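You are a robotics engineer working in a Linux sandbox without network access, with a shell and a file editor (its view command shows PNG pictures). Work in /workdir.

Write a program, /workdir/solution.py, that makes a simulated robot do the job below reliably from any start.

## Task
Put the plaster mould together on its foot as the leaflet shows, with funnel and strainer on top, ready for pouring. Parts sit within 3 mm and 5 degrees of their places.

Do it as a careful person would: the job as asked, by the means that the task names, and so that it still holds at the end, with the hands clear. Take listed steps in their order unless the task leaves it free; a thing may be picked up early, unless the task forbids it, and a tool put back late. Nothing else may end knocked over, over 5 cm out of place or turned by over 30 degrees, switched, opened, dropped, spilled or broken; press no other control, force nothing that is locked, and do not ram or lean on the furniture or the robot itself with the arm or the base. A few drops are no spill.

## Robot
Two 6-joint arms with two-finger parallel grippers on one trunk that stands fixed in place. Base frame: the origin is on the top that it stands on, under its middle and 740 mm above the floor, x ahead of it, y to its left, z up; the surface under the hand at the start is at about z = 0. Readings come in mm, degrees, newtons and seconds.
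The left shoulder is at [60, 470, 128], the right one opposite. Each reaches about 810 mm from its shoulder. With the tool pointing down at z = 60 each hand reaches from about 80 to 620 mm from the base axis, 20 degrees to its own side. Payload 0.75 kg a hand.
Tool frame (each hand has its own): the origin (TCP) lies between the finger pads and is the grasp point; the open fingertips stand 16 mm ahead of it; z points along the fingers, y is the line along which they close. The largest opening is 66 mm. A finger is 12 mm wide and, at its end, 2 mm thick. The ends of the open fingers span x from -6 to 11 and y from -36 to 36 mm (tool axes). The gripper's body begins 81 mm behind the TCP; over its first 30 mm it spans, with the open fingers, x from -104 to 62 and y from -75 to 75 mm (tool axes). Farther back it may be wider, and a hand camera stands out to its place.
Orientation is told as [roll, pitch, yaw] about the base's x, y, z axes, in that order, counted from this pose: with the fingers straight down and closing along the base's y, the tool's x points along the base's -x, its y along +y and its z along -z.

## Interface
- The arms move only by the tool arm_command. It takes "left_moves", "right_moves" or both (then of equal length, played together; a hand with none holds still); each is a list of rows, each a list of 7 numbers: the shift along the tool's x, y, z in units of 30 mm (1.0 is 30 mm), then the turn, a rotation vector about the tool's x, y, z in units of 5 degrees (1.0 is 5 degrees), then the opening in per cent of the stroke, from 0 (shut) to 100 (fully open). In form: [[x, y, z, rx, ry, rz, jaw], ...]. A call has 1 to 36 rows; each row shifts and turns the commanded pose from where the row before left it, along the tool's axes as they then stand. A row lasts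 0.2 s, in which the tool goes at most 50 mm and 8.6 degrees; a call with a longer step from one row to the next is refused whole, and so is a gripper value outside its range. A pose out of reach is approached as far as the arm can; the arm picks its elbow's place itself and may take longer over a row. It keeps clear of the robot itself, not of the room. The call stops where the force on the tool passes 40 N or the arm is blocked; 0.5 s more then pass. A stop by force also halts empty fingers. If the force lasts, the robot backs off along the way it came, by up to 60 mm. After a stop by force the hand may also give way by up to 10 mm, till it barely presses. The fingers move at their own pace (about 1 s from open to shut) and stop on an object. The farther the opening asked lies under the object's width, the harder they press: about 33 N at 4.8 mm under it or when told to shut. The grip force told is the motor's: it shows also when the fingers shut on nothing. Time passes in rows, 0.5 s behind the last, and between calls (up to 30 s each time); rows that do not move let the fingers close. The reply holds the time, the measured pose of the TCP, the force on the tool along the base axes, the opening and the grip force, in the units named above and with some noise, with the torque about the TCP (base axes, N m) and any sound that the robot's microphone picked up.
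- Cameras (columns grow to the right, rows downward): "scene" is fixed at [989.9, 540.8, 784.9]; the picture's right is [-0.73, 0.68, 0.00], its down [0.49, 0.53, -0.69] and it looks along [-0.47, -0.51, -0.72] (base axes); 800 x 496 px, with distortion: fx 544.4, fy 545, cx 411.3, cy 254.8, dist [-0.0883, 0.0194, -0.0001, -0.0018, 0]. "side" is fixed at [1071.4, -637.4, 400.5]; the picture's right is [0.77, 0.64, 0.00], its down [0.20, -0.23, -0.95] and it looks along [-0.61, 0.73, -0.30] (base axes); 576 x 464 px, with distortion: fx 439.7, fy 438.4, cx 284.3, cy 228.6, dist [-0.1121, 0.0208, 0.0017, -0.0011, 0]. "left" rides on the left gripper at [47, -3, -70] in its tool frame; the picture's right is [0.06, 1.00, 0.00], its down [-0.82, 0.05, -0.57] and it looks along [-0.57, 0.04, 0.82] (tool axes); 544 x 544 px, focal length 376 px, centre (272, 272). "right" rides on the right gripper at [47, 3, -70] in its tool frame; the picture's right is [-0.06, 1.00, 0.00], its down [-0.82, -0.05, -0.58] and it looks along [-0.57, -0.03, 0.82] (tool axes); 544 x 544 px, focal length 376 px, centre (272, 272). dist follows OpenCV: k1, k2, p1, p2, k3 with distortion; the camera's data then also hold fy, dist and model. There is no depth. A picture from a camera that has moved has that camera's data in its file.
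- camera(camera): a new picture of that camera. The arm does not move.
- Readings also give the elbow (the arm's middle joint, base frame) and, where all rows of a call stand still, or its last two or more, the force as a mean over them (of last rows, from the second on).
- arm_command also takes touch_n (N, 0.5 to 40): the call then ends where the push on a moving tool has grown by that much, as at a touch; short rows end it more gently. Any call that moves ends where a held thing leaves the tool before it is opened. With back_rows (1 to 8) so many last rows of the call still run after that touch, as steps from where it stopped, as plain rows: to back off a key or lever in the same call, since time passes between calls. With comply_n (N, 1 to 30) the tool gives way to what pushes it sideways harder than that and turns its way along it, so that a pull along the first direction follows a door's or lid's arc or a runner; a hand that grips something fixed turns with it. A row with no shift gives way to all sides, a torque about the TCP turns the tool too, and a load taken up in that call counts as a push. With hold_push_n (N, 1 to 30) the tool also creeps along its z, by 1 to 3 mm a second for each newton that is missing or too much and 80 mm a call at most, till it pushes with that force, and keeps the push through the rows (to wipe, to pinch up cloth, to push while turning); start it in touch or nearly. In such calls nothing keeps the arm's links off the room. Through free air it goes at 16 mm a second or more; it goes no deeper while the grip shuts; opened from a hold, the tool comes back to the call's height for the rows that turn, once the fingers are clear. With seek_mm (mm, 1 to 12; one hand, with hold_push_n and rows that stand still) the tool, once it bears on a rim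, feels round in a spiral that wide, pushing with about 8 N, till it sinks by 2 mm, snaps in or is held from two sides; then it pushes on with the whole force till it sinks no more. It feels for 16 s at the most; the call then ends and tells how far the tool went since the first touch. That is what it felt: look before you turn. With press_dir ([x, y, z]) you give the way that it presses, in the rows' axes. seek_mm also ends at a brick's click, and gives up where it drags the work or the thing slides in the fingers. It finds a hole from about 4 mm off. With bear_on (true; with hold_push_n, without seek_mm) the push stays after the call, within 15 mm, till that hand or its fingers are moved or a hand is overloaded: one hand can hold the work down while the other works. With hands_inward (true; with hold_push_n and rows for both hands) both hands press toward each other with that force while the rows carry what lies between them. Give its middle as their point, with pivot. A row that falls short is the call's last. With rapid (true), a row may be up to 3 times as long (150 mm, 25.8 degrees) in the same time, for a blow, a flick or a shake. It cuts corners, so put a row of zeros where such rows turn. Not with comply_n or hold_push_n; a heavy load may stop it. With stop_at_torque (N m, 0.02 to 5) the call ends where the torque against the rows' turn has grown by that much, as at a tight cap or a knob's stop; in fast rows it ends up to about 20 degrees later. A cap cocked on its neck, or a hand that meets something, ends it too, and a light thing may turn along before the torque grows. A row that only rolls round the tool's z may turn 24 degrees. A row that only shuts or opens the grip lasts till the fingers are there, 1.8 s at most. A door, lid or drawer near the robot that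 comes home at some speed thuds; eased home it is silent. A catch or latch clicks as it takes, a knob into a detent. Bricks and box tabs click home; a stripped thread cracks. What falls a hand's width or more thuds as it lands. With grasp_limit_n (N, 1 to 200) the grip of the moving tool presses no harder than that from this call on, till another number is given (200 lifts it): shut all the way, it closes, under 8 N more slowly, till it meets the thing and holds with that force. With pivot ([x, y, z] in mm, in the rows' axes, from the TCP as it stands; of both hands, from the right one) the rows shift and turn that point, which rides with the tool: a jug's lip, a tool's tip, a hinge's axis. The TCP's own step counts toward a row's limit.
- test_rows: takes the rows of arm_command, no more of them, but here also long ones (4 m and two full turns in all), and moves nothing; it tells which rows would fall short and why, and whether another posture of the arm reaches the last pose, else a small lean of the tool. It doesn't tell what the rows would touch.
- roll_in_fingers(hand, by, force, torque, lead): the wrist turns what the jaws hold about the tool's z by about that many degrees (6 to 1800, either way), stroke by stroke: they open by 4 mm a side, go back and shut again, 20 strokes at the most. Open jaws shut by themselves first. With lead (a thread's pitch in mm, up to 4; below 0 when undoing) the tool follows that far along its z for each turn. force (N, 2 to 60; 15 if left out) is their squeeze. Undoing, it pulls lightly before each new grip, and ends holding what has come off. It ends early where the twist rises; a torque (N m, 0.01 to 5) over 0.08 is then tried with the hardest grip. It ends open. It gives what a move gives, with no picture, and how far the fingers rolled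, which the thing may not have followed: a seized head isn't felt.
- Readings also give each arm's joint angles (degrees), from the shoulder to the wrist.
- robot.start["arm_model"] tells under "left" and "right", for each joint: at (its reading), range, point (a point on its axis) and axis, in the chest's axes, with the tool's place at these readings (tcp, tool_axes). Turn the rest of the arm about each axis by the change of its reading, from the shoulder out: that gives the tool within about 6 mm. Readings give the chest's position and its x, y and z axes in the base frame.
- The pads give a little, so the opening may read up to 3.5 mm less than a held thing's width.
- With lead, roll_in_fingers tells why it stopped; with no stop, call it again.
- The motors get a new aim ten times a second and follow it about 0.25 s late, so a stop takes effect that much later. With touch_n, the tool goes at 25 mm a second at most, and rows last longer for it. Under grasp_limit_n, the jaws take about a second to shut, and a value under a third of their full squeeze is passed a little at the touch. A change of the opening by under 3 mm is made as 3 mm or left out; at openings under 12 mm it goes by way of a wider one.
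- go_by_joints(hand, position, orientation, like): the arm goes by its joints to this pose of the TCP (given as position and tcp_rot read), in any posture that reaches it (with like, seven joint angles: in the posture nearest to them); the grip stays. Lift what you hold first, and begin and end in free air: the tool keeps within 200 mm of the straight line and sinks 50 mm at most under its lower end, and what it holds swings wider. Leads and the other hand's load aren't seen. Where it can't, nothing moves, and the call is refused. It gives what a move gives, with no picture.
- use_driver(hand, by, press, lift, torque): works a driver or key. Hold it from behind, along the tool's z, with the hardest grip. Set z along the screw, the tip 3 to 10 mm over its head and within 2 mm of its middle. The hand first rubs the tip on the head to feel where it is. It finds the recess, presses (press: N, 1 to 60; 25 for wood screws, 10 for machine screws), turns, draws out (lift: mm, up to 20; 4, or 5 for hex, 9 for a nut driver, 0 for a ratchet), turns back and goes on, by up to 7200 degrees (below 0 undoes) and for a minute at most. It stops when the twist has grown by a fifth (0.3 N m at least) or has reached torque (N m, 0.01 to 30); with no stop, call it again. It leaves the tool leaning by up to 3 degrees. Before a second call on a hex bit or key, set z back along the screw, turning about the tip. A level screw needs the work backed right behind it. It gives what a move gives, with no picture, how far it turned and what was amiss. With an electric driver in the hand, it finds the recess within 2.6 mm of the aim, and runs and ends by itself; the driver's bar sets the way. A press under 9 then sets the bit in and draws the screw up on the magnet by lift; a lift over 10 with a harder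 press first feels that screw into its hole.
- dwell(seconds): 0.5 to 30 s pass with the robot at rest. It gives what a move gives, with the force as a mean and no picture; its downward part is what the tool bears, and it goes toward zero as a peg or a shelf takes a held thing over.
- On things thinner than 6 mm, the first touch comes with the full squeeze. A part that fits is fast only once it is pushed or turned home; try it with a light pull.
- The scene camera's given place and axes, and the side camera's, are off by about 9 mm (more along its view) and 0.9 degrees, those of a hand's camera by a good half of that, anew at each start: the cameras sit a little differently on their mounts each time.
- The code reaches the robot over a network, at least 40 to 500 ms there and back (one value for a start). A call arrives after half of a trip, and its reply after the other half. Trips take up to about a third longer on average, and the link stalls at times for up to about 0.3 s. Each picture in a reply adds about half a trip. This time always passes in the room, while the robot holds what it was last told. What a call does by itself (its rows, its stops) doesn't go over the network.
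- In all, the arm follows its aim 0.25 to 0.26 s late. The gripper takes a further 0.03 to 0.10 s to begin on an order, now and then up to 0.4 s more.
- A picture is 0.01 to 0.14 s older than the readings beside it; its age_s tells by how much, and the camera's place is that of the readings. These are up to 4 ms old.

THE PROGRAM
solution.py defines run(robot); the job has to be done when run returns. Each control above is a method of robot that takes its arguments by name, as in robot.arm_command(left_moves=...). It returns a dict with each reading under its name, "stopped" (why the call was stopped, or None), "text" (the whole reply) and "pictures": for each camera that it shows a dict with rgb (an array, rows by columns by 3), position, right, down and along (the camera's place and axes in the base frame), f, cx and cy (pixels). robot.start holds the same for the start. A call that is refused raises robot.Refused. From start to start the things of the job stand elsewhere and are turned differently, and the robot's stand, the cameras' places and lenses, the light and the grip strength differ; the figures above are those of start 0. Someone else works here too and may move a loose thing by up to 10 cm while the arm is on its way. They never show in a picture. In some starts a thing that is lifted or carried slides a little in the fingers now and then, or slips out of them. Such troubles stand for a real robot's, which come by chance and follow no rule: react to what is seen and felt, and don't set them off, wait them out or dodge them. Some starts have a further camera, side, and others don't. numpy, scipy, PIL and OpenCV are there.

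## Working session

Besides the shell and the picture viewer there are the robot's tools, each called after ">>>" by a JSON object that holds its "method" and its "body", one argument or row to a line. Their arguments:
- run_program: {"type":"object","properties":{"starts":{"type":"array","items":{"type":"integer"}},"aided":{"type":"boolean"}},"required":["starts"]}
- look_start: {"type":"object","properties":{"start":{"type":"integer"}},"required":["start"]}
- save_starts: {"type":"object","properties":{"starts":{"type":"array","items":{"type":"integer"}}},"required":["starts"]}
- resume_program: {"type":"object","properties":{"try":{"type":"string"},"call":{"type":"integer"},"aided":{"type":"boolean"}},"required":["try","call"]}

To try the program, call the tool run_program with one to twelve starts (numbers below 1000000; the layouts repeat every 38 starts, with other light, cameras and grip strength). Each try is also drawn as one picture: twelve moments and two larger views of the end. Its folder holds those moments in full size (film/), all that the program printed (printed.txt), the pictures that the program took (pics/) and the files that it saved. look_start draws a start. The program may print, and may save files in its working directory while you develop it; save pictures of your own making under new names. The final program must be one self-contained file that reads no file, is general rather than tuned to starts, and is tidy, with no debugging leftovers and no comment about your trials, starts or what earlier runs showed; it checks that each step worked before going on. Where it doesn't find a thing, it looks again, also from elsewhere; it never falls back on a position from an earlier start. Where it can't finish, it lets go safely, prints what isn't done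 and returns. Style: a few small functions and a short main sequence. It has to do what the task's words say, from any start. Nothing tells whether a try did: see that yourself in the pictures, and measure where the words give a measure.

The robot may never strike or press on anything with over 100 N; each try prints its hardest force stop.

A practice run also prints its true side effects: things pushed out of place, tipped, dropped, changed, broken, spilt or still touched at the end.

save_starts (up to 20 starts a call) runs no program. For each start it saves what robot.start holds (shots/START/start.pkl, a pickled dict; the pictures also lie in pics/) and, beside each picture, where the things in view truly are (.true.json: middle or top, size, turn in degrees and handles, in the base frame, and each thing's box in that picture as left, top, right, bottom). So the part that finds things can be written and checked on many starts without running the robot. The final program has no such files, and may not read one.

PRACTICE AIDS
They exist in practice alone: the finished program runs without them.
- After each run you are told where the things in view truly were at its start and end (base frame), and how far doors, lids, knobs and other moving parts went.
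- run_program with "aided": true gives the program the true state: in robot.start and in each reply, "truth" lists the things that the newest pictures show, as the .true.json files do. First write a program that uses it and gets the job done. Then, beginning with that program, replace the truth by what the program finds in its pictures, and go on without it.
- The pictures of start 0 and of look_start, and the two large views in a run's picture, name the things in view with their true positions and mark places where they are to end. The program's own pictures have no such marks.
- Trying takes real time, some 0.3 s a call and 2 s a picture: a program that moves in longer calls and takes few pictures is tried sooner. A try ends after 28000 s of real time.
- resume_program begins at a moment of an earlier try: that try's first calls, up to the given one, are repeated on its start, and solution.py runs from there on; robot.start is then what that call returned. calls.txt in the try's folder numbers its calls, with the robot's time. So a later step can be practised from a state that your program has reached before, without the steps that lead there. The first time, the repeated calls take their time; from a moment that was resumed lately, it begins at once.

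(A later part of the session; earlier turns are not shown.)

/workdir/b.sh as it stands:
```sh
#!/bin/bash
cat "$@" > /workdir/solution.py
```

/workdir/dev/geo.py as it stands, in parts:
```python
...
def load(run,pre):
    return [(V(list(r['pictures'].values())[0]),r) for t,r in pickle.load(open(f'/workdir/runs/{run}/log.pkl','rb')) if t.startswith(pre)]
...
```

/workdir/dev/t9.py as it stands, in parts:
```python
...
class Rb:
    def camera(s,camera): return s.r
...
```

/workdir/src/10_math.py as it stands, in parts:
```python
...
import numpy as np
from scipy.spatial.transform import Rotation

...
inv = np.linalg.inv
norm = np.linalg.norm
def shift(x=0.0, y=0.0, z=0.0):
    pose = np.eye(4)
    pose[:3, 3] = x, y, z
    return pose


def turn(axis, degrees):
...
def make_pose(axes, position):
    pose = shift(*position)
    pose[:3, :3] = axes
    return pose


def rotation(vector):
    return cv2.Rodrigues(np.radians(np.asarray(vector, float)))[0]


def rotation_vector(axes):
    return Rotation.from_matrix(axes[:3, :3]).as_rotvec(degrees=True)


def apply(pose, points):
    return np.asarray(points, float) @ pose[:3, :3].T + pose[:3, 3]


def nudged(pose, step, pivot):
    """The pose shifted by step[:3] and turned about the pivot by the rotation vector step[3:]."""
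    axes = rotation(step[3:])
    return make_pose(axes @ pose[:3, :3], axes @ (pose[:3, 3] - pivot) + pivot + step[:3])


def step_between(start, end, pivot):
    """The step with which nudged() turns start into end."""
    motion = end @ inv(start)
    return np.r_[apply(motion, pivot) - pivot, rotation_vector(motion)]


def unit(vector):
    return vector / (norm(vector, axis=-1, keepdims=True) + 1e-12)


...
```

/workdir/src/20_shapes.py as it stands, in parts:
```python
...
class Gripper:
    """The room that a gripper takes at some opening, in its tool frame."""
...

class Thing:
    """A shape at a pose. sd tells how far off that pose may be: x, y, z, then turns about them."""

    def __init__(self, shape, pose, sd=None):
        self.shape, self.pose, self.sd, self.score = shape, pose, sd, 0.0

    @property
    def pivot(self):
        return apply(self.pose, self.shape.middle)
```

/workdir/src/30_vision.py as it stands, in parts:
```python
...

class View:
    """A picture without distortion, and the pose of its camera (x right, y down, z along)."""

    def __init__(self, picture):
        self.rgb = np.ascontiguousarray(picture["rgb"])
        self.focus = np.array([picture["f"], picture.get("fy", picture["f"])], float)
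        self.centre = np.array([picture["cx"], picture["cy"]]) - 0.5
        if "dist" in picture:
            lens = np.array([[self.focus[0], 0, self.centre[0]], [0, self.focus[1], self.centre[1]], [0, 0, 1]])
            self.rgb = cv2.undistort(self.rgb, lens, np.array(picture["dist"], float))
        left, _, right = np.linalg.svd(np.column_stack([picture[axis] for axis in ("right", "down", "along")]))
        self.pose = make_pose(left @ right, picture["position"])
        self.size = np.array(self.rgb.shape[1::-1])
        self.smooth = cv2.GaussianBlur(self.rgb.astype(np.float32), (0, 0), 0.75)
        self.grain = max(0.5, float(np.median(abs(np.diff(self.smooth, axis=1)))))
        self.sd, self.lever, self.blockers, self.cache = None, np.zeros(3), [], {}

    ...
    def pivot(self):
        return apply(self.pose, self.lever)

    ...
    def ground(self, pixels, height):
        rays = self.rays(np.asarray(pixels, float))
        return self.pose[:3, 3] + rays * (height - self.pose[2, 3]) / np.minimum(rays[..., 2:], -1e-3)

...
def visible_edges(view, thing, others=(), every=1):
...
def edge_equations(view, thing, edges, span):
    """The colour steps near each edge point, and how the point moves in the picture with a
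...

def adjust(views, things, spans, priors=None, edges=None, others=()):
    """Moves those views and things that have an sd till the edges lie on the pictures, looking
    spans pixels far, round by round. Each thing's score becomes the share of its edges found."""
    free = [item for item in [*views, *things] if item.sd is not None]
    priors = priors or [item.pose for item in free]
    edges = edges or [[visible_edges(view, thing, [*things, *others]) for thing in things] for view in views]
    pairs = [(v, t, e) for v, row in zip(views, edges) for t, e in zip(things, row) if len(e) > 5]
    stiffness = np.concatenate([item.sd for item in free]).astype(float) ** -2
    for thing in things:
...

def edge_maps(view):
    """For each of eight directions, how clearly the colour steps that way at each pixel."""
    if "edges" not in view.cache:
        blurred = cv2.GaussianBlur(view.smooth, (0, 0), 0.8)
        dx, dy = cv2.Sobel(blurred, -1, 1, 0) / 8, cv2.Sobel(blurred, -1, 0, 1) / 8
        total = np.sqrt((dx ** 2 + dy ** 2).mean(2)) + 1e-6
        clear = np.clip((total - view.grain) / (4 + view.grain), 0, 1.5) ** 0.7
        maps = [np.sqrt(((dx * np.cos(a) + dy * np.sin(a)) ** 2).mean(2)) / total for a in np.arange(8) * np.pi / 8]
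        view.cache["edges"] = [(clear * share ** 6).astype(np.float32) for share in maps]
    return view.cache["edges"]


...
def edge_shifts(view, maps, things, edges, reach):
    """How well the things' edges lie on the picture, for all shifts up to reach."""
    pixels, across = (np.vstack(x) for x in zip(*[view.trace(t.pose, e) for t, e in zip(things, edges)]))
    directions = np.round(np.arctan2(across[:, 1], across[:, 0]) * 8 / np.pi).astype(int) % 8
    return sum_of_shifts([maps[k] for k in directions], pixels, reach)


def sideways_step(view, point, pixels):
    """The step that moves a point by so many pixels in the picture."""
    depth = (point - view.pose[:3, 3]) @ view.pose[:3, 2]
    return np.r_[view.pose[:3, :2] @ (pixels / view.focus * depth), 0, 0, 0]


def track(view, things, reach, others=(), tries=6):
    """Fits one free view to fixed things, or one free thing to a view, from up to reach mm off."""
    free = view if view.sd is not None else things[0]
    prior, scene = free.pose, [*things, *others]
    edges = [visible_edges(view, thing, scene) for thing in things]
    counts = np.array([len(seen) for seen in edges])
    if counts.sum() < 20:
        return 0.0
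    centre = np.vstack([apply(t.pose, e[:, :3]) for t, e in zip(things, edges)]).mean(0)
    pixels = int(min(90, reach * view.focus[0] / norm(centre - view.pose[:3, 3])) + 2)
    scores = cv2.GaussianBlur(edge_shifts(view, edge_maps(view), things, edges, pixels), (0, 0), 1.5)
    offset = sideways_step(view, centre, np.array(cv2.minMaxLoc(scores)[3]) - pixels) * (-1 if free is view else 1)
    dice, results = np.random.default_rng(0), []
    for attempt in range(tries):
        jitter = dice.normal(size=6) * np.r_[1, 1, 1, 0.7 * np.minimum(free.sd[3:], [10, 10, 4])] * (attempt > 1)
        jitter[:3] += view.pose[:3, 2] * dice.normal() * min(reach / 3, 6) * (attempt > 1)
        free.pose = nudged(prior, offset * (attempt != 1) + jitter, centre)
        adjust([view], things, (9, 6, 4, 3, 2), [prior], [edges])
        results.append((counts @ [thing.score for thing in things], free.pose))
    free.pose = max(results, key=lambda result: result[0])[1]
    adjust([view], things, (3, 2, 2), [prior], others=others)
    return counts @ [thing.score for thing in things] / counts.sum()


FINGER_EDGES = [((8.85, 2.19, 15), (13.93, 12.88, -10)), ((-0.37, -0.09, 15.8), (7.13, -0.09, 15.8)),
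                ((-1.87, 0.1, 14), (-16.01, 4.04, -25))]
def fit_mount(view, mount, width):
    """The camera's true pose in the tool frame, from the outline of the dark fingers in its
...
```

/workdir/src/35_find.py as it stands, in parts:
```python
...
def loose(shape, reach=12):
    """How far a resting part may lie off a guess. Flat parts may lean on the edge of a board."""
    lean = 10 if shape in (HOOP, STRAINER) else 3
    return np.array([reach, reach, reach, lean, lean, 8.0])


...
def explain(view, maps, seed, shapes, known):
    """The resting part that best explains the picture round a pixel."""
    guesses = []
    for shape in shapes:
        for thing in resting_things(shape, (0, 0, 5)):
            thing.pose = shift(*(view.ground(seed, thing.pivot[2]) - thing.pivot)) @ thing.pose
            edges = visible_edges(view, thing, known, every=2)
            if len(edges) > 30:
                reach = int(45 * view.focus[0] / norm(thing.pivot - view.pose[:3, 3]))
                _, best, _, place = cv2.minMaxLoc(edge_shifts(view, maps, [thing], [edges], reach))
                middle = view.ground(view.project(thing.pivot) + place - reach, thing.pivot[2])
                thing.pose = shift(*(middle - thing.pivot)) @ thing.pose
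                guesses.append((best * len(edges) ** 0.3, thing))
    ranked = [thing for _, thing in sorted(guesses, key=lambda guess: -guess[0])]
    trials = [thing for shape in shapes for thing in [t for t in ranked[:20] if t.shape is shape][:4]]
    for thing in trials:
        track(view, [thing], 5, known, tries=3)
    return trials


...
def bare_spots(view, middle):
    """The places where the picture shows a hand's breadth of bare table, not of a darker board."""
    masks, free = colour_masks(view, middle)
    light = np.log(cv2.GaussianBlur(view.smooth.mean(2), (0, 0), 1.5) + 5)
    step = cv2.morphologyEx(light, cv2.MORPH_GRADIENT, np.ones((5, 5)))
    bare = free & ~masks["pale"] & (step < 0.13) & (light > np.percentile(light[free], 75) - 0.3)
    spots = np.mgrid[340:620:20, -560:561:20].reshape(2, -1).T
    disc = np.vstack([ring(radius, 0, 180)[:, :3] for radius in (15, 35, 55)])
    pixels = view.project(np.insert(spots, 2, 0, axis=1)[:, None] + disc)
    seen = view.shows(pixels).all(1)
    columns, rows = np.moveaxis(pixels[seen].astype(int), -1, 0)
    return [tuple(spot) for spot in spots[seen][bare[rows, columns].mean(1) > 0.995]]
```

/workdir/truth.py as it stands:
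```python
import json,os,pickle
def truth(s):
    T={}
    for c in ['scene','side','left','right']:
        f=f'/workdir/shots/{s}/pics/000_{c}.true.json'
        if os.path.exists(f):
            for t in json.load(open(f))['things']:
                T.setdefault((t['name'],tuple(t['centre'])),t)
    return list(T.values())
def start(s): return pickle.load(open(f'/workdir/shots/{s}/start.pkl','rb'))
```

```bash
cd /workdir && python - <<'E'
import re
def sub(f,a,b,n=1):
    s=open(f).read(); assert a in s,(f,a); open(f,'w').write(s.replace(a,b) if n==0 else s.replace(a,b,n))
def between(f,start,end,new):
    s=open(f).read(); i=s.index(start); j=s.index(end,i) if end else len(s); open(f,'w').write(s[:i]+new+s[j:])
sub('src/10_math.py',"from scipy.spatial","from scipy.linalg import block_diag\nfrom scipy.spatial")
sub('src/10_math.py','def unit(vector):','''def doubt(*deviations):
    """The covariance of independent errors of these sizes."""
    return np.diag(np.square(deviations, dtype=float))


def unit(vector):''')
between('src/20_shapes.py','class Thing:','    @property','''class Thing:
    """A shape at a pose. Its doubt, a covariance, tells by what step that pose may be off."""

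    def __init__(self, shape, pose, doubt=None):
        self.shape, self.pose, self.doubt, self.score = shape, pose, doubt, 0.0

''')
f='src/30_vision.py'
sub(f,"self.sd, self.lever, self.blockers, self.cache = None, np.zeros(3), [], {}","self.doubt, self.blockers, self.cache = None, [], {}")
sub(f,"return apply(self.pose, self.lever)","return self.pose[:3, 3]")
between(f,'def adjust(','def edge_maps','''def adjust(views, things, spans, free, priors=None, edges=None, others=()):
    """Moves the free ones of the views and things till the edges lie on the pictures, looking spans
    pixels far, round by round. Each thing's score becomes the share of its edges that were found.
    Gives the doubt that is left."""
    priors = priors or [item.pose for item in free]
    edges = edges or [[visible_edges(view, thing, [*things, *others]) for thing in things] for view in views]
    pairs = [(v, t, e) for v, row in zip(views, edges) for t, e in zip(things, row) if len(e) > 5]
    stiffness = EDGE_VARIANCE * inv(block_diag(*[item.doubt for item in free]))
    for thing in things:
        thing.score = 0.0
    if not pairs:
        return EDGE_VARIANCE * inv(stiffness)
    for span in spans:
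        blocks = []
        for view, thing, seen in pairs:
            points, pull, where, clear = edge_equations(view, thing, seen, span)
            signs = [(item is thing) - (item is view) for item in free]
            slope = np.hstack([sign * np.hstack([pull, np.radians(np.cross(points - item.pivot, pull))])
                               for sign, item in zip(signs, free)])
            blocks.append((slope, where, clear, np.full(len(points), things.index(thing))))
        slope, where, clear, owner = (np.concatenate(column) for column in zip(*blocks))
        drift = np.concatenate([step_between(prior, item.pose, item.pivot) for prior, item in zip(priors, free)])
        step, rows = np.zeros(len(drift)), np.arange(len(slope))
        for width in np.array([0.6, 0.45, 0.33, 0.25]) * span:
            misses = where - (slope @ step)[:, None]
            best = (clear / (1 + (misses / (1.5 * width)) ** 2)).argmax(1)
            miss, found = misses[rows, best], np.minimum(clear[rows, best], 1)
            weighted = slope.T * (found / (1 + (miss / width) ** 2) ** 2 / max(1.0, width) ** 2)
            step = np.linalg.solve(weighted @ slope + stiffness, weighted @ where[rows, best] - stiffness @ drift)
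        for k, item in enumerate(free):
            item.pose = nudged(item.pose, step[6 * k:6 * k + 6], item.pivot)
    for k, thing in enumerate(things):
        thing.score = float((found * np.exp(-miss ** 2))[owner == k].sum() / max(30, (owner == k).sum()))
    return EDGE_VARIANCE * inv(weighted @ slope + stiffness)


''')
sub(f,'class View:','EDGE_VARIANCE = 2.0\n\n\nclass View:')
between(f,'def track(','FINGER_EDGES','''def steps_within(limit, spacing):
    return np.arange(-int(limit / spacing), int(limit / spacing) + 1) * spacing


def track(view, things, free, reach, others=(), tries=5):
    """Fits the view to the things, or the one thing to the view, whichever is free, from up to
    reach mm off. Gives the share of the edges that were found."""
    prior, sign = free.pose, -1 if free is view else 1
    edges = [visible_edges(view, thing, [*things, *others]) for thing in things]
    counts = np.array([len(seen) for seen in edges])
    if counts.sum() < 20:
        return 0.0
    centre = np.vstack([apply(t.pose, e[:, :3]) for t, e in zip(things, edges)]).mean(0)
    distance, guesses = norm(centre - view.pivot), []
    pixels = int(min(110, reach * view.focus[0] / distance) + 2)
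    spins = steps_within(1.6 * free.doubt[5, 5] ** 0.5, 4) if free is not view and free.shape.spin else [0]
    for depth in steps_within(min(reach, 24), distance / 25):
        for spin in spins:
            free.pose = shift(*(depth * unit(centre - view.pivot))) @ prior @ turn("z", spin)
            scores = edge_shifts(view, edge_maps(view), things, [seen[::2] for seen in edges], pixels)
            _, best, _, place = cv2.minMaxLoc(cv2.GaussianBlur(scores, (0, 0), 1.5))
            guesses.append((best, shift(*sign * sideways_step(view, centre, np.subtract(place, pixels))) @ free.pose))
    results = []
    for free.pose in [prior] + [pose for _, pose in sorted(guesses, key=lambda guess: -guess[0])[:tries]]:
        adjust([view], things, (9, 6, 4, 3, 2), [free], [prior], [edges])
        results.append((counts @ [thing.score for thing in things], free.pose))
    free.pose = max(results, key=lambda result: result[0])[1]
    view.doubt_left = adjust([view], things, (4, 3, 2, 2), [free], [prior], others=others)
    return counts @ [thing.score for thing in things] / counts.sum()


''')
sub(f,"    return np.r_[view.pose[:3, :2] @ (pixels / view.focus * depth), 0, 0, 0]","    return view.pose[:3, :2] @ (pixels / view.focus * depth)")
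sub(f,'"""The step that moves a point','"""The shift that moves a point')
f='src/35_find.py'
sub(f,"return np.array([reach, reach, reach, lean, lean, 8.0])","return doubt(reach, reach, reach, lean, lean, 8)")
sub(f,"track(view, [thing], 5, known, tries=3)","track(view, [thing], thing, 5, known, tries=2)")
sub(f,"for radius in (15, 35, 55)","for radius in (12, 30, 47)")
E
cat > src/40_arm.py <<'E'
# ---------------------------------------------------------------- the arms

UPPER_ARM, FOREARM, HAND_LENGTH, ELBOW_BEND = 305.94, 300.0, 199.8, 11.31
JOINT_RANGE = np.array([[-100, -75, 30, -165, 12, -168], [100, 66, 160, 165, 121, 168]])
FRICTION_LAG = np.array([[-0.1, -1.25, -0.3, -0.15, -0.4, -0.05], [0.1, 0.4, 0.3, 0.1, 0.0, 0.1]])
ARM_DOUBT = doubt(0.8, 0.8, 0.8, 3, 3, 2, 8, 8, 4)
MOUNT_DOUBT = doubt(1.2, 1.2, 1.2, 0.3, 0.3, 0.3)
CAMERA_MOUNTS = {"left": make_pose(rotation((-28.09, -26.45, 83.63)), (47.22, -2.81, -69.89)),
                 "right": make_pose(rotation((-26.89, -28.54, 90.22)), (47.47, 2.78, -69.43))}
FULL_OPENING = 66.0
AS_READ = np.zeros(9)


class Trouble(Exception):
    """A step did not work."""


def euler(order, angles):
    flat = np.nan_to_num(angles).reshape(-1, len(order))
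    return Rotation.from_euler(order, flat, degrees=True).as_matrix().reshape(*angles.shape[:-1], 3, 3)


def spread(start, end, count):
    """So many poses along the straight way from start to end, slow at both ends."""
    step = step_between(start, end, start[:3, 3])
    return np.array([nudged(start, share * step, start[:3, 3]) for share in eased(count)])


def eased(count):
    return np.sin(np.linspace(0, np.pi / 2, count + 1)[1:]) ** 2


class Hand:
    """One arm with its gripper and camera. Poses are true ones: the readings, corrected by the
    arm's error (six joint offsets and a shift of its base), which is learnt from the pictures."""

    def __init__(self, robot, side):
        self.robot, self.side, self.reading = robot, side, robot.start
        self.shoulder = np.add(robot.start["arm_model"][side]["point"][1], robot.start["chest position"])
        self.aim, self.trim, self.error, self.doubt = self.read_pose, np.zeros(3), AS_READ, ARM_DOUBT
        self.opening, self.load, self.grip, self.grasp = FULL_OPENING, None, None, None
        self.last_view, self.other = View(robot.start["pictures"][side]), None
        self.mount = fit_mount(self.last_view, CAMERA_MOUNTS[side], self.width)[0]

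    @property
    def width(self):
        return self.reading[self.side + "_width"]

    @property
    def read_pose(self):
        axes = euler("xyz", np.array(self.reading[self.side + "_tcp_rot"])) * [-1, 1, -1]
        return make_pose(axes, self.reading[self.side + "_position"])

    @property
    def posture(self):
        return self.joints(self.read_pose, AS_READ)

    @property
    def pose(self):
        return self.links(self.posture)[1]

    def joints(self, poses, error=None):
        """The joint readings for tool poses, NaN where they are out of reach."""
        error = self.error if error is None else error
        x, y, z = np.moveaxis(poses[..., :3, 3] - HAND_LENGTH * poses[..., :3, 2] - self.shoulder - error[6:], -1, 0)
        swivel, reach, slant = np.arctan2(y, x), np.sqrt(x * x + y * y + z * z), np.arctan2(np.hypot(x, y), z)
        with np.errstate(invalid="ignore"):
            upper = slant - np.arccos((UPPER_ARM ** 2 + reach ** 2 - FOREARM ** 2) / (2 * UPPER_ARM * reach))
            fore = slant + np.arccos((FOREARM ** 2 + reach ** 2 - UPPER_ARM ** 2) / (2 * FOREARM * reach))
        x, y, z = np.moveaxis(poses[..., :3, :3], (-2, -1), (0, 1))
        x, y = x * np.cos(swivel) + y * np.sin(swivel), y * np.cos(swivel) - x * np.sin(swivel)
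        x, z = x * np.cos(fore) - z * np.sin(fore), z * np.cos(fore) + x * np.sin(fore)
        angles = [swivel, upper, fore - upper, np.arctan2(y[2], x[2]), np.arccos(z[2].clip(-1, 1)), np.arctan2(z[1], -z[0])]
        return np.degrees(np.stack(angles, -1)) + [0, -ELBOW_BEND, ELBOW_BEND, 0, 0, 0] - error[:6]

    def links(self, joints, error=None):
        """The elbow's places and the tool's poses for joint readings."""
        error = self.error if error is None else error
        joints = joints + error[:6] + [0, ELBOW_BEND, -ELBOW_BEND, 0, 0, 0]
        upper = euler("ZY", joints[..., :2])
        fore, elbow = upper @ euler("Y", joints[..., 2:3]), self.shoulder + error[6:] + UPPER_ARM * upper[..., 2]
        poses = np.zeros((*joints.shape[:-1], 4, 4)) + np.eye(4)
        poses[..., :3, :3] = fore @ euler("ZYZ", joints[..., 3:])
        poses[..., :3, 3] = elbow + FOREARM * fore[..., 2] + HAND_LENGTH * poses[..., :3, 2]
        return elbow, poses

    def send(self, aims):
        """Commands these poses, one a row."""
        steps = inv(np.array([self.aim, *aims[:-1]])) @ aims
        jaw = 100 * min(self.opening, FULL_OPENING) / FULL_OPENING
        rows = [[*(step[:3, 3] / 30).tolist(), *(rotation_vector(step) / 5).tolist(), float(jaw)] for step in steps]
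        for first in range(0, len(rows), 36):
            self.reading = self.robot.arm_command(**{self.side + "_moves": rows[first:first + 36]})
            self.aim = self.read_pose if self.reading["stopped"] else aims[first:first + 36][-1]
            if self.load:
                self.load.pose = self.pose @ inv(self.grasp)
            if self.reading["stopped"]:
                raise Trouble(f"the {self.side} arm was stopped: {self.reading['stopped']}")

    def follow(self, path):
        """Goes through these postures, each command leading by what friction would hold back."""
        if np.isnan(path).any():
            raise Trouble(f"the {self.side} arm cannot reach there")
        side, aims = np.full(6, 0.5), []
        for before, joints in zip([self.posture, *path], path):
            side = np.clip(side + (joints - before) / 0.15, 0, 1)
            aims.append(joints + FRICTION_LAG[0] * (1 - side) + FRICTION_LAG[1] * side)
        self.send(shift(*self.trim) @ self.links(np.array(aims), AS_READ)[1])

    def swing(self, corners):
        """Goes by its joints through these postures."""
        path = [self.posture]
        for corner in corners:
            poses = self.links(np.linspace(path[-1], corner, 11))[1]
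            steps = np.array([step_between(a, b, a[:3, 3]) for a, b in zip(poses, poses[1:])])
            count = int(10 * max(norm(steps[:, :3], axis=1).max() / 20, norm(steps[:, 3:], axis=1).max() / 4.5)) + 3
            path += list(path[-1] + (corner - path[-1]) * eased(count)[:, None])
        self.follow(np.array(path[1:]))

    def slide(self, goal, pace=10.0):
        """Goes straight to the goal, by about pace mm a row."""
        step = step_between(self.pose, goal, self.pose[:3, 3])
        count = int(max(norm(step[:3]) / pace, norm(step[3:]) / 3)) + 3
        self.follow(self.joints(spread(self.pose, goal, count)))

    def settle(self, goal, within=1.3):
        """Goes to a goal in free air and corrects till it is there, trimming out the arm's sag."""
        for _ in range(3):
            self.slide(goal)
            miss = goal[:3, 3] - self.pose[:3, 3]
            self.trim = np.clip(self.trim + 0.4 * miss.clip(-5, 5), [-4, -4, -5], [4, 4, 9])
            if norm(miss * [1, 1, 0.4]) < within:
                break

    def set_opening(self, opening):
        self.opening = opening
        self.send(np.array([self.aim] * 7))

    def view(self):
        """A new picture, with the place of its camera as far as the arm's error is known."""
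        view = View(self.robot.camera(camera=self.side)["pictures"][self.side])
        posture = self.joints(view.pose @ inv(CAMERA_MOUNTS[self.side]), AS_READ)
        view.pose = view.expected = self.links(posture)[1] @ self.mount
        view.slope = 10 * np.array([step_between(view.pose, self.links(posture, self.error + step)[1] @ self.mount, view.pivot)
                                    for step in np.eye(9) / 10]).T
        view.doubt = view.slope @ self.doubt @ view.slope.T + MOUNT_DOUBT
        view.blockers = [Thing(Gripper(self.width, 1.5), inv(self.mount)),
                         Thing(Gripper(self.other.width, 3), inv(view.pose) @ self.other.pose)]
        self.last_view = view
        return view

    def learn(self, view):
        """Corrects the arm's error by a view that was fitted to things of known pose."""
        gain = self.doubt @ view.slope.T @ inv(view.doubt)
        self.error = self.error + gain @ step_between(view.expected, view.pose, view.expected[:3, 3])
        self.doubt = self.doubt - gain @ (view.doubt - view.doubt_left[:6, :6]) @ gain.T + 0.004 * ARM_DOUBT


E
python - <<'E'
from truth import truth
for t in truth(10):
    if 'board' in t['name'] or 'leaf' in t['name']: print(t)
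E
```

```text
{'name': 'mould leaflet', 'centre': [171.0, -2.0, 133.0], 'size': [420.0, 193.0, 265.0], 'yaw': 88.0, 'tilt': 0, 'foot_top_z': [0.0, 265.0], 'box': [392, 53, 631, 272]}
{'name': 'mould fittings board', 'centre': [495.0, 280.0, 5.0], 'size': [240.0, 320.0, 10.0], 'yaw': 90.0, 'tilt': 0, 'foot_top_z': [0.0, 10.0], 'box': [406, 276, 642, 477]}
{'name': 'mould wall board', 'centre': [495.0, -300.0, 5.0], 'size': [240.0, 320.0, 10.0], 'yaw': 90.0, 'tilt': 0, 'foot_top_z': [0.0, 10.0], 'box': [178, 179, 380, 290]}
```

```bash
cd /workdir && cat > dev/e5.py <<'E'
import pickle
np.set_printoptions(precision=2,floatmode='fixed',sign=' ',suppress=True,linewidth=200)
def run(robot):
    h=Hand(robot,'right');q0=np.array([50,38,45,-10,75,30.]);L=[]
    h.swing([q0-[0,12,0,0,0,0],q0])
    def go(tag,q,n=3):
        c0=h.joints(h.aim,AS_READ)
        h.send(h.links(c0+(q-c0)*np.minimum(np.arange(1,n+1),2)[:,None]/2,AS_READ)[1]);L.append((tag,q,h.posture));print(tag,'cmd',q-q0,'got',h.posture-q0,'z %.1f'%(h.pose[2,3]-h.links(q0)[1][2,3]))
    for i in range(4): go('hold',q0)
    for j,st,n in ((2,0.4,4),(1,0.5,4),(0,0.15,3)):
        for k in [*range(1,n+1),*range(n-1,-n-1,-1),*range(-n+1,1)]: go('j%d'%(j+1),q0+np.eye(6)[j]*st*k)
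    for i in range(2): go('long',q0,12)
E
./b.sh src/10* src/20* src/30* src/40* dev/e5.py
```

```text
(no output)
```

>>> {"method": "run_program", "body": {
  "starts": [10]
}}

```text
start 10: the program ran to its end; ended at 78 s after 51 calls; force stops 0; side effects: none; picture: runs/013_start10/film.png
truly, at the start (base frame, mm): mould foot middle [470.0, -10.0, 15.0], turned 90.0 degrees; mould wall middle [591.0, -352.0, 55.0], turned 105.0 degrees; mould wall middle [497.0, -249.0, 55.0], turned -170.0 degrees; mould wall middle [394.0, -347.0, 55.0], turned 50.0 degrees; mould hoop middle [590.0, 245.0, 19.0], turned 100.0 degrees; pouring collar middle [510.0, 350.0, 25.0], turned 90.0 degrees; slip funnel middle [460.0, 225.0, 42.0], turned 180.0 degrees; slip strainer middle [370.0, 402.0, 21.0], turned 66.0 degrees; mould leaflet middle [171.0, -2.0, 133.0], turned 88.0 degrees; mould fittings board middle [495.0, 280.0, 5.0], turned 90.0 degrees; mould wall board middle [495.0, -300.0, 5.0], turned 90.0 degrees
truly, at the end (base frame, mm): mould foot middle [470.0, -10.0, 15.0], turned 90.0 degrees; mould wall middle [591.0, -352.0, 55.0], turned 105.0 degrees; mould wall middle [497.0, -249.0, 55.0], turned -170.0 degrees; mould wall middle [394.0, -347.0, 55.0], turned 50.0 degrees; mould hoop middle [590.0, 245.0, 19.0], turned 100.0 degrees; pouring collar middle [510.0, 350.0, 25.0], turned 90.0 degrees; slip funnel middle [460.0, 225.0, 42.0], turned 180.0 degrees; slip strainer middle [370.0, 402.0, 21.0], turned 66.0 degrees; mould fittings board middle [495.0, 280.0, 5.0], turned 90.0 degrees; mould leaflet middle [171.0, -2.0, 133.0], turned 88.0 degrees; mould wall board middle [495.0, -300.0, 5.0], turned 90.0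 degrees
00] got [ 0.01  2.00 -0.76  0.15  0.33  0.07] z -16.7
j2 cmd [ 0.00  1.50  0.00  0.00  0.00  0.00] got [-0.03  2.15 -0.84  0.18  0.81 -0.04] z -18.4
j2 cmd [ 0.00  1.00  0.00  0.00  0.00  0.00] got [-0.04  2.26 -1.14  0.30  1.05 -0.02] z -18.0
j2 cmd [ 0.00  0.50  0.00  0.00  0.00  0.00] got [-0.04  2.17 -0.94  0.16  0.90  0.03] z -18.1
j2 cmd [ 0.00  0.00  0.00  0.00  0.00  0.00] got [-0.08  2.05 -0.81  0.21  0.75 -0.02] z -17.5
j2 cmd [ 0.00 -0.50  0.00  0.00  0.00  0.00] got [-0.09  1.32 -0.85  0.21  0.60  0.01] z -9.3
j2 cmd [ 0.00 -1.00  0.00  0.00  0.00  0.00] got [-0.08  0.98 -0.78  0.22  0.75  0.06] z -6.4
j2 cmd [ 0.00 -1.50  0.00  0.00  0.00  0.00] got [-0.10  0.19 -0.73  0.25  0.55 -0.03] z 1.9
j2 cmd [ 0.00 -2.00  0.00  0.00  0.00  0.00] got [-0.09  0.01 -1.11  0.22  0.90 -0.02] z 5.8
j2 cmd [ 0.00 -1.50  0.00  0.00  0.00  0.00] got [-0.06 -0.05 -0.86  0.11  0.76  0.07] z 5.0
j2 cmd [ 0.00 -1.00  0.00  0.00  0.00  0.00] got [-0.08 -0.25 -0.49  0.08  0.15  0.06] z 5.6
j2 cmd [ 0.00 -0.50  0.00  0.00  0.00  0.00] got [-0.06 -0.14 -0.71  0.00  0.54  0.09] z 5.4
j2 cmd [ 0.00  0.00  0.00  0.00  0.00  0.00] got [-0.06  0.20 -0.66  0.02  0.71  0.08] z 1.2
j1 cmd [ 0.15  0.00  0.00  0.00  0.00  0.00] got [-0.03  0.39 -0.65  0.30  0.48 -0.11] z -0.7
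j1 cmd [ 0.30  0.00  0.00  0.00  0.00  0.00] got [ 0.01  0.35 -0.49  0.32  0.35 -0.15] z -1.1
j1 cmd [ 0.45  0.00  0.00  0.00  0.00  0.00] got [ 0.14  0.33 -0.43  0.40  0.26 -0.13] z -1.3
j1 cmd [ 0.30  0.00  0.00  0.00  0.00  0.00] got [ 0.16  0.39 -0.56  0.30  0.38 -0.10] z -1.2
j1 cmd [ 0.15  0.00  0.00  0.00  0.00  0.00] got [ 0.15  0.41 -0.57  0.31  0.37 -0.11] z -1.3
j1 cmd [ 0.00  0.00  0.00  0.00  0.00  0.00] got [ 0.02  0.38 -0.47  0.26  0.33 -0.20] z -1.6
j1 cmd [-0.15  0.00  0.00  0.00  0.00  0.00] got [-0.01  0.32 -0.40  0.15  0.27 -0.02] z -1.2
j1 cmd [-0.30  0.00  0.00  0.00  0.00  0.00] got [-0.24  0.41 -0.63  0.13  0.41  0.02] z -0.9
j1 cmd [-0.45  0.00  0.00  0.00  0.00  0.00] got [-0.39  0.44 -0.70  0.13  0.46 -0.21] z -0.8
j1 cmd [-0.30  0.00  0.00  0.00  0.00  0.00] got [-0.39  0.41 -0.65  0.13  0.44 -0.21] z -0.8
j1 cmd [-0.15  0.00  0.00  0.00  0.00  0.00] got [-0.24  0.37 -0.43  0.12  0.26  0.05] z -1.5
j1 cmd [ 0.00  0.00  0.00  0.00  0.00  0.00] got [-0.10  0.35 -0.41  0.06  0.27  0.20] z -1.5
long cmd [ 0.00  0.00  0.00  0.00  0.00  0.00] got [-0.09  0.39 -0.51  0.07  0.34  0.19] z -1.3
long cmd [ 0.00  0.00  0.00  0.00  0.00  0.00] got [-0.08  0.40 -0.54  0.06  0.37  0.20] z -1.2
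```

```bash
cd /workdir && cat runs/013_start10/printed.txt | awk '{print}' | sed 's/ 0\.00/  .  /g' | head -32
```

```text
hold cmd [  .     .     .     .     .     .  ] got [-0.18  0.33 -0.84  0.01  0.08 -0.24] z 1.8
hold cmd [  .     .     .     .     .     .  ] got [-0.19  0.35 -0.84  0.06  0.15 -0.25] z 1.5
hold cmd [  .     .     .     .     .     .  ] got [-0.19  0.27 -0.65  0.06  0.05 -0.24] z 1.3
hold cmd [  .     .     .     .     .     .  ] got [-0.17  0.36 -0.79  0.02  0.24 -0.21] z 1.0
j3 cmd [  .     .    0.40   .     .     .  ] got [-0.14  0.45 -0.64 -0.01  0.93 -0.20] z -1.8
j3 cmd [  .     .    0.80   .     .     .  ] got [-0.09  0.33 -0.35  0.24  0.63 -0.19] z -2.1
j3 cmd [  .     .    1.20   .     .     .  ] got [-0.10  0.29  0.17  0.28  0.57 -0.21] z -5.1
j3 cmd [  .     .    1.60   .     .     .  ] got [-0.10  0.38  0.56  0.27  0.45 -0.20] z -8.3
j3 cmd [  .     .    1.20   .     .     .  ] got [-0.11  0.51  0.07  0.25  0.93 -0.27] z -7.2
j3 cmd [  .     .    0.80   .     .     .  ] got [-0.13  0.50  0.11  0.16  0.73 -0.26] z -7.0
j3 cmd [  .     .    0.40   .     .     .  ] got [-0.10  0.53 -0.09  0.19  0.65 -0.19] z -5.9
j3 cmd [  .     .     .     .     .     .  ] got [-0.12  0.69 -1.04  0.28  1.05 -0.18] z -2.0
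j3 cmd [  .     .   -0.40   .     .     .  ] got [-0.12  0.59 -1.13  0.17  0.83 -0.20] z -0.1
j3 cmd [  .     .   -0.80   .     .     .  ] got [-0.11  0.67 -1.42  0.21  0.79 -0.15] z 1.0
j3 cmd [  .     .   -1.20   .     .     .  ] got [-0.12  0.55 -1.29  0.19  0.33 -0.18] z 2.0
j3 cmd [  .     .   -1.60   .     .     .  ] got [-0.09  0.61 -2.17  0.11  0.73 -0.10] z 6.6
j3 cmd [  .     .   -1.20   .     .     .  ] got [-0.09  0.62 -1.74  0.18  0.36 -0.13] z 4.1
j3 cmd [  .     .   -0.80   .     .     .  ] got [-0.10  0.63 -1.00  0.08  0.02 -0.07] z -0.2
j3 cmd [  .     .   -0.40   .     .     .  ] got [-0.04  0.54 -0.73  0.10 -0.07  0.02] z -1.0
j3 cmd [  .     .     .     .     .     .  ] got [-0.04  0.60 -0.80  0.21  0.35  0.01] z -1.7
j2 cmd [  .    0.50   .     .     .     .  ] got [-0.04  0.54 -0.63  0.21  0.24  0.03] z -2.0
j2 cmd [  .    1.00   .     .     .     .  ] got [-0.01  1.12 -0.75  0.17  0.49  0.07] z -7.7
j2 cmd [  .    1.50   .     .     .     .  ] got [-0.02  1.83 -1.02  0.23  0.83 -0.05] z -13.9
j2 cmd [  .    2.00   .     .     .     .  ] got [ 0.01  2.00 -0.76  0.15  0.33  0.07] z -16.7
j2 cmd [  .    1.50   .     .     .     .  ] got [-0.03  2.15 -0.84  0.18  0.81 -0.04] z -18.4
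j2 cmd [  .    1.00   .     .     .     .  ] got [-0.04  2.26 -1.14  0.30  1.05 -0.02] z -18.0
j2 cmd [  .    0.50   .     .     .     .  ] got [-0.04  2.17 -0.94  0.16  0.90  0.03] z -18.1
j2 cmd [  .     .     .     .     .     .  ] got [-0.08  2.05 -0.81  0.21  0.75 -0.02] z -17.5
j2 cmd [  .   -0.50   .     .     .     .  ] got [-0.09  1.32 -0.85  0.21  0.60  0.01] z -9.3
j2 cmd [  .   -1.00   .     .     .     .  ] got [-0.08  0.98 -0.78  0.22  0.75  0.06] z -6.4
j2 cmd [  .   -1.50   .     .     .     .  ] got [-0.10  0.19 -0.73  0.25  0.55 -0.03] z 1.9
j2 cmd [  .   -2.00   .     .     .     .  ] got [-0.09  0.01 -1.11  0.22  0.90 -0.02] z 5.8
```

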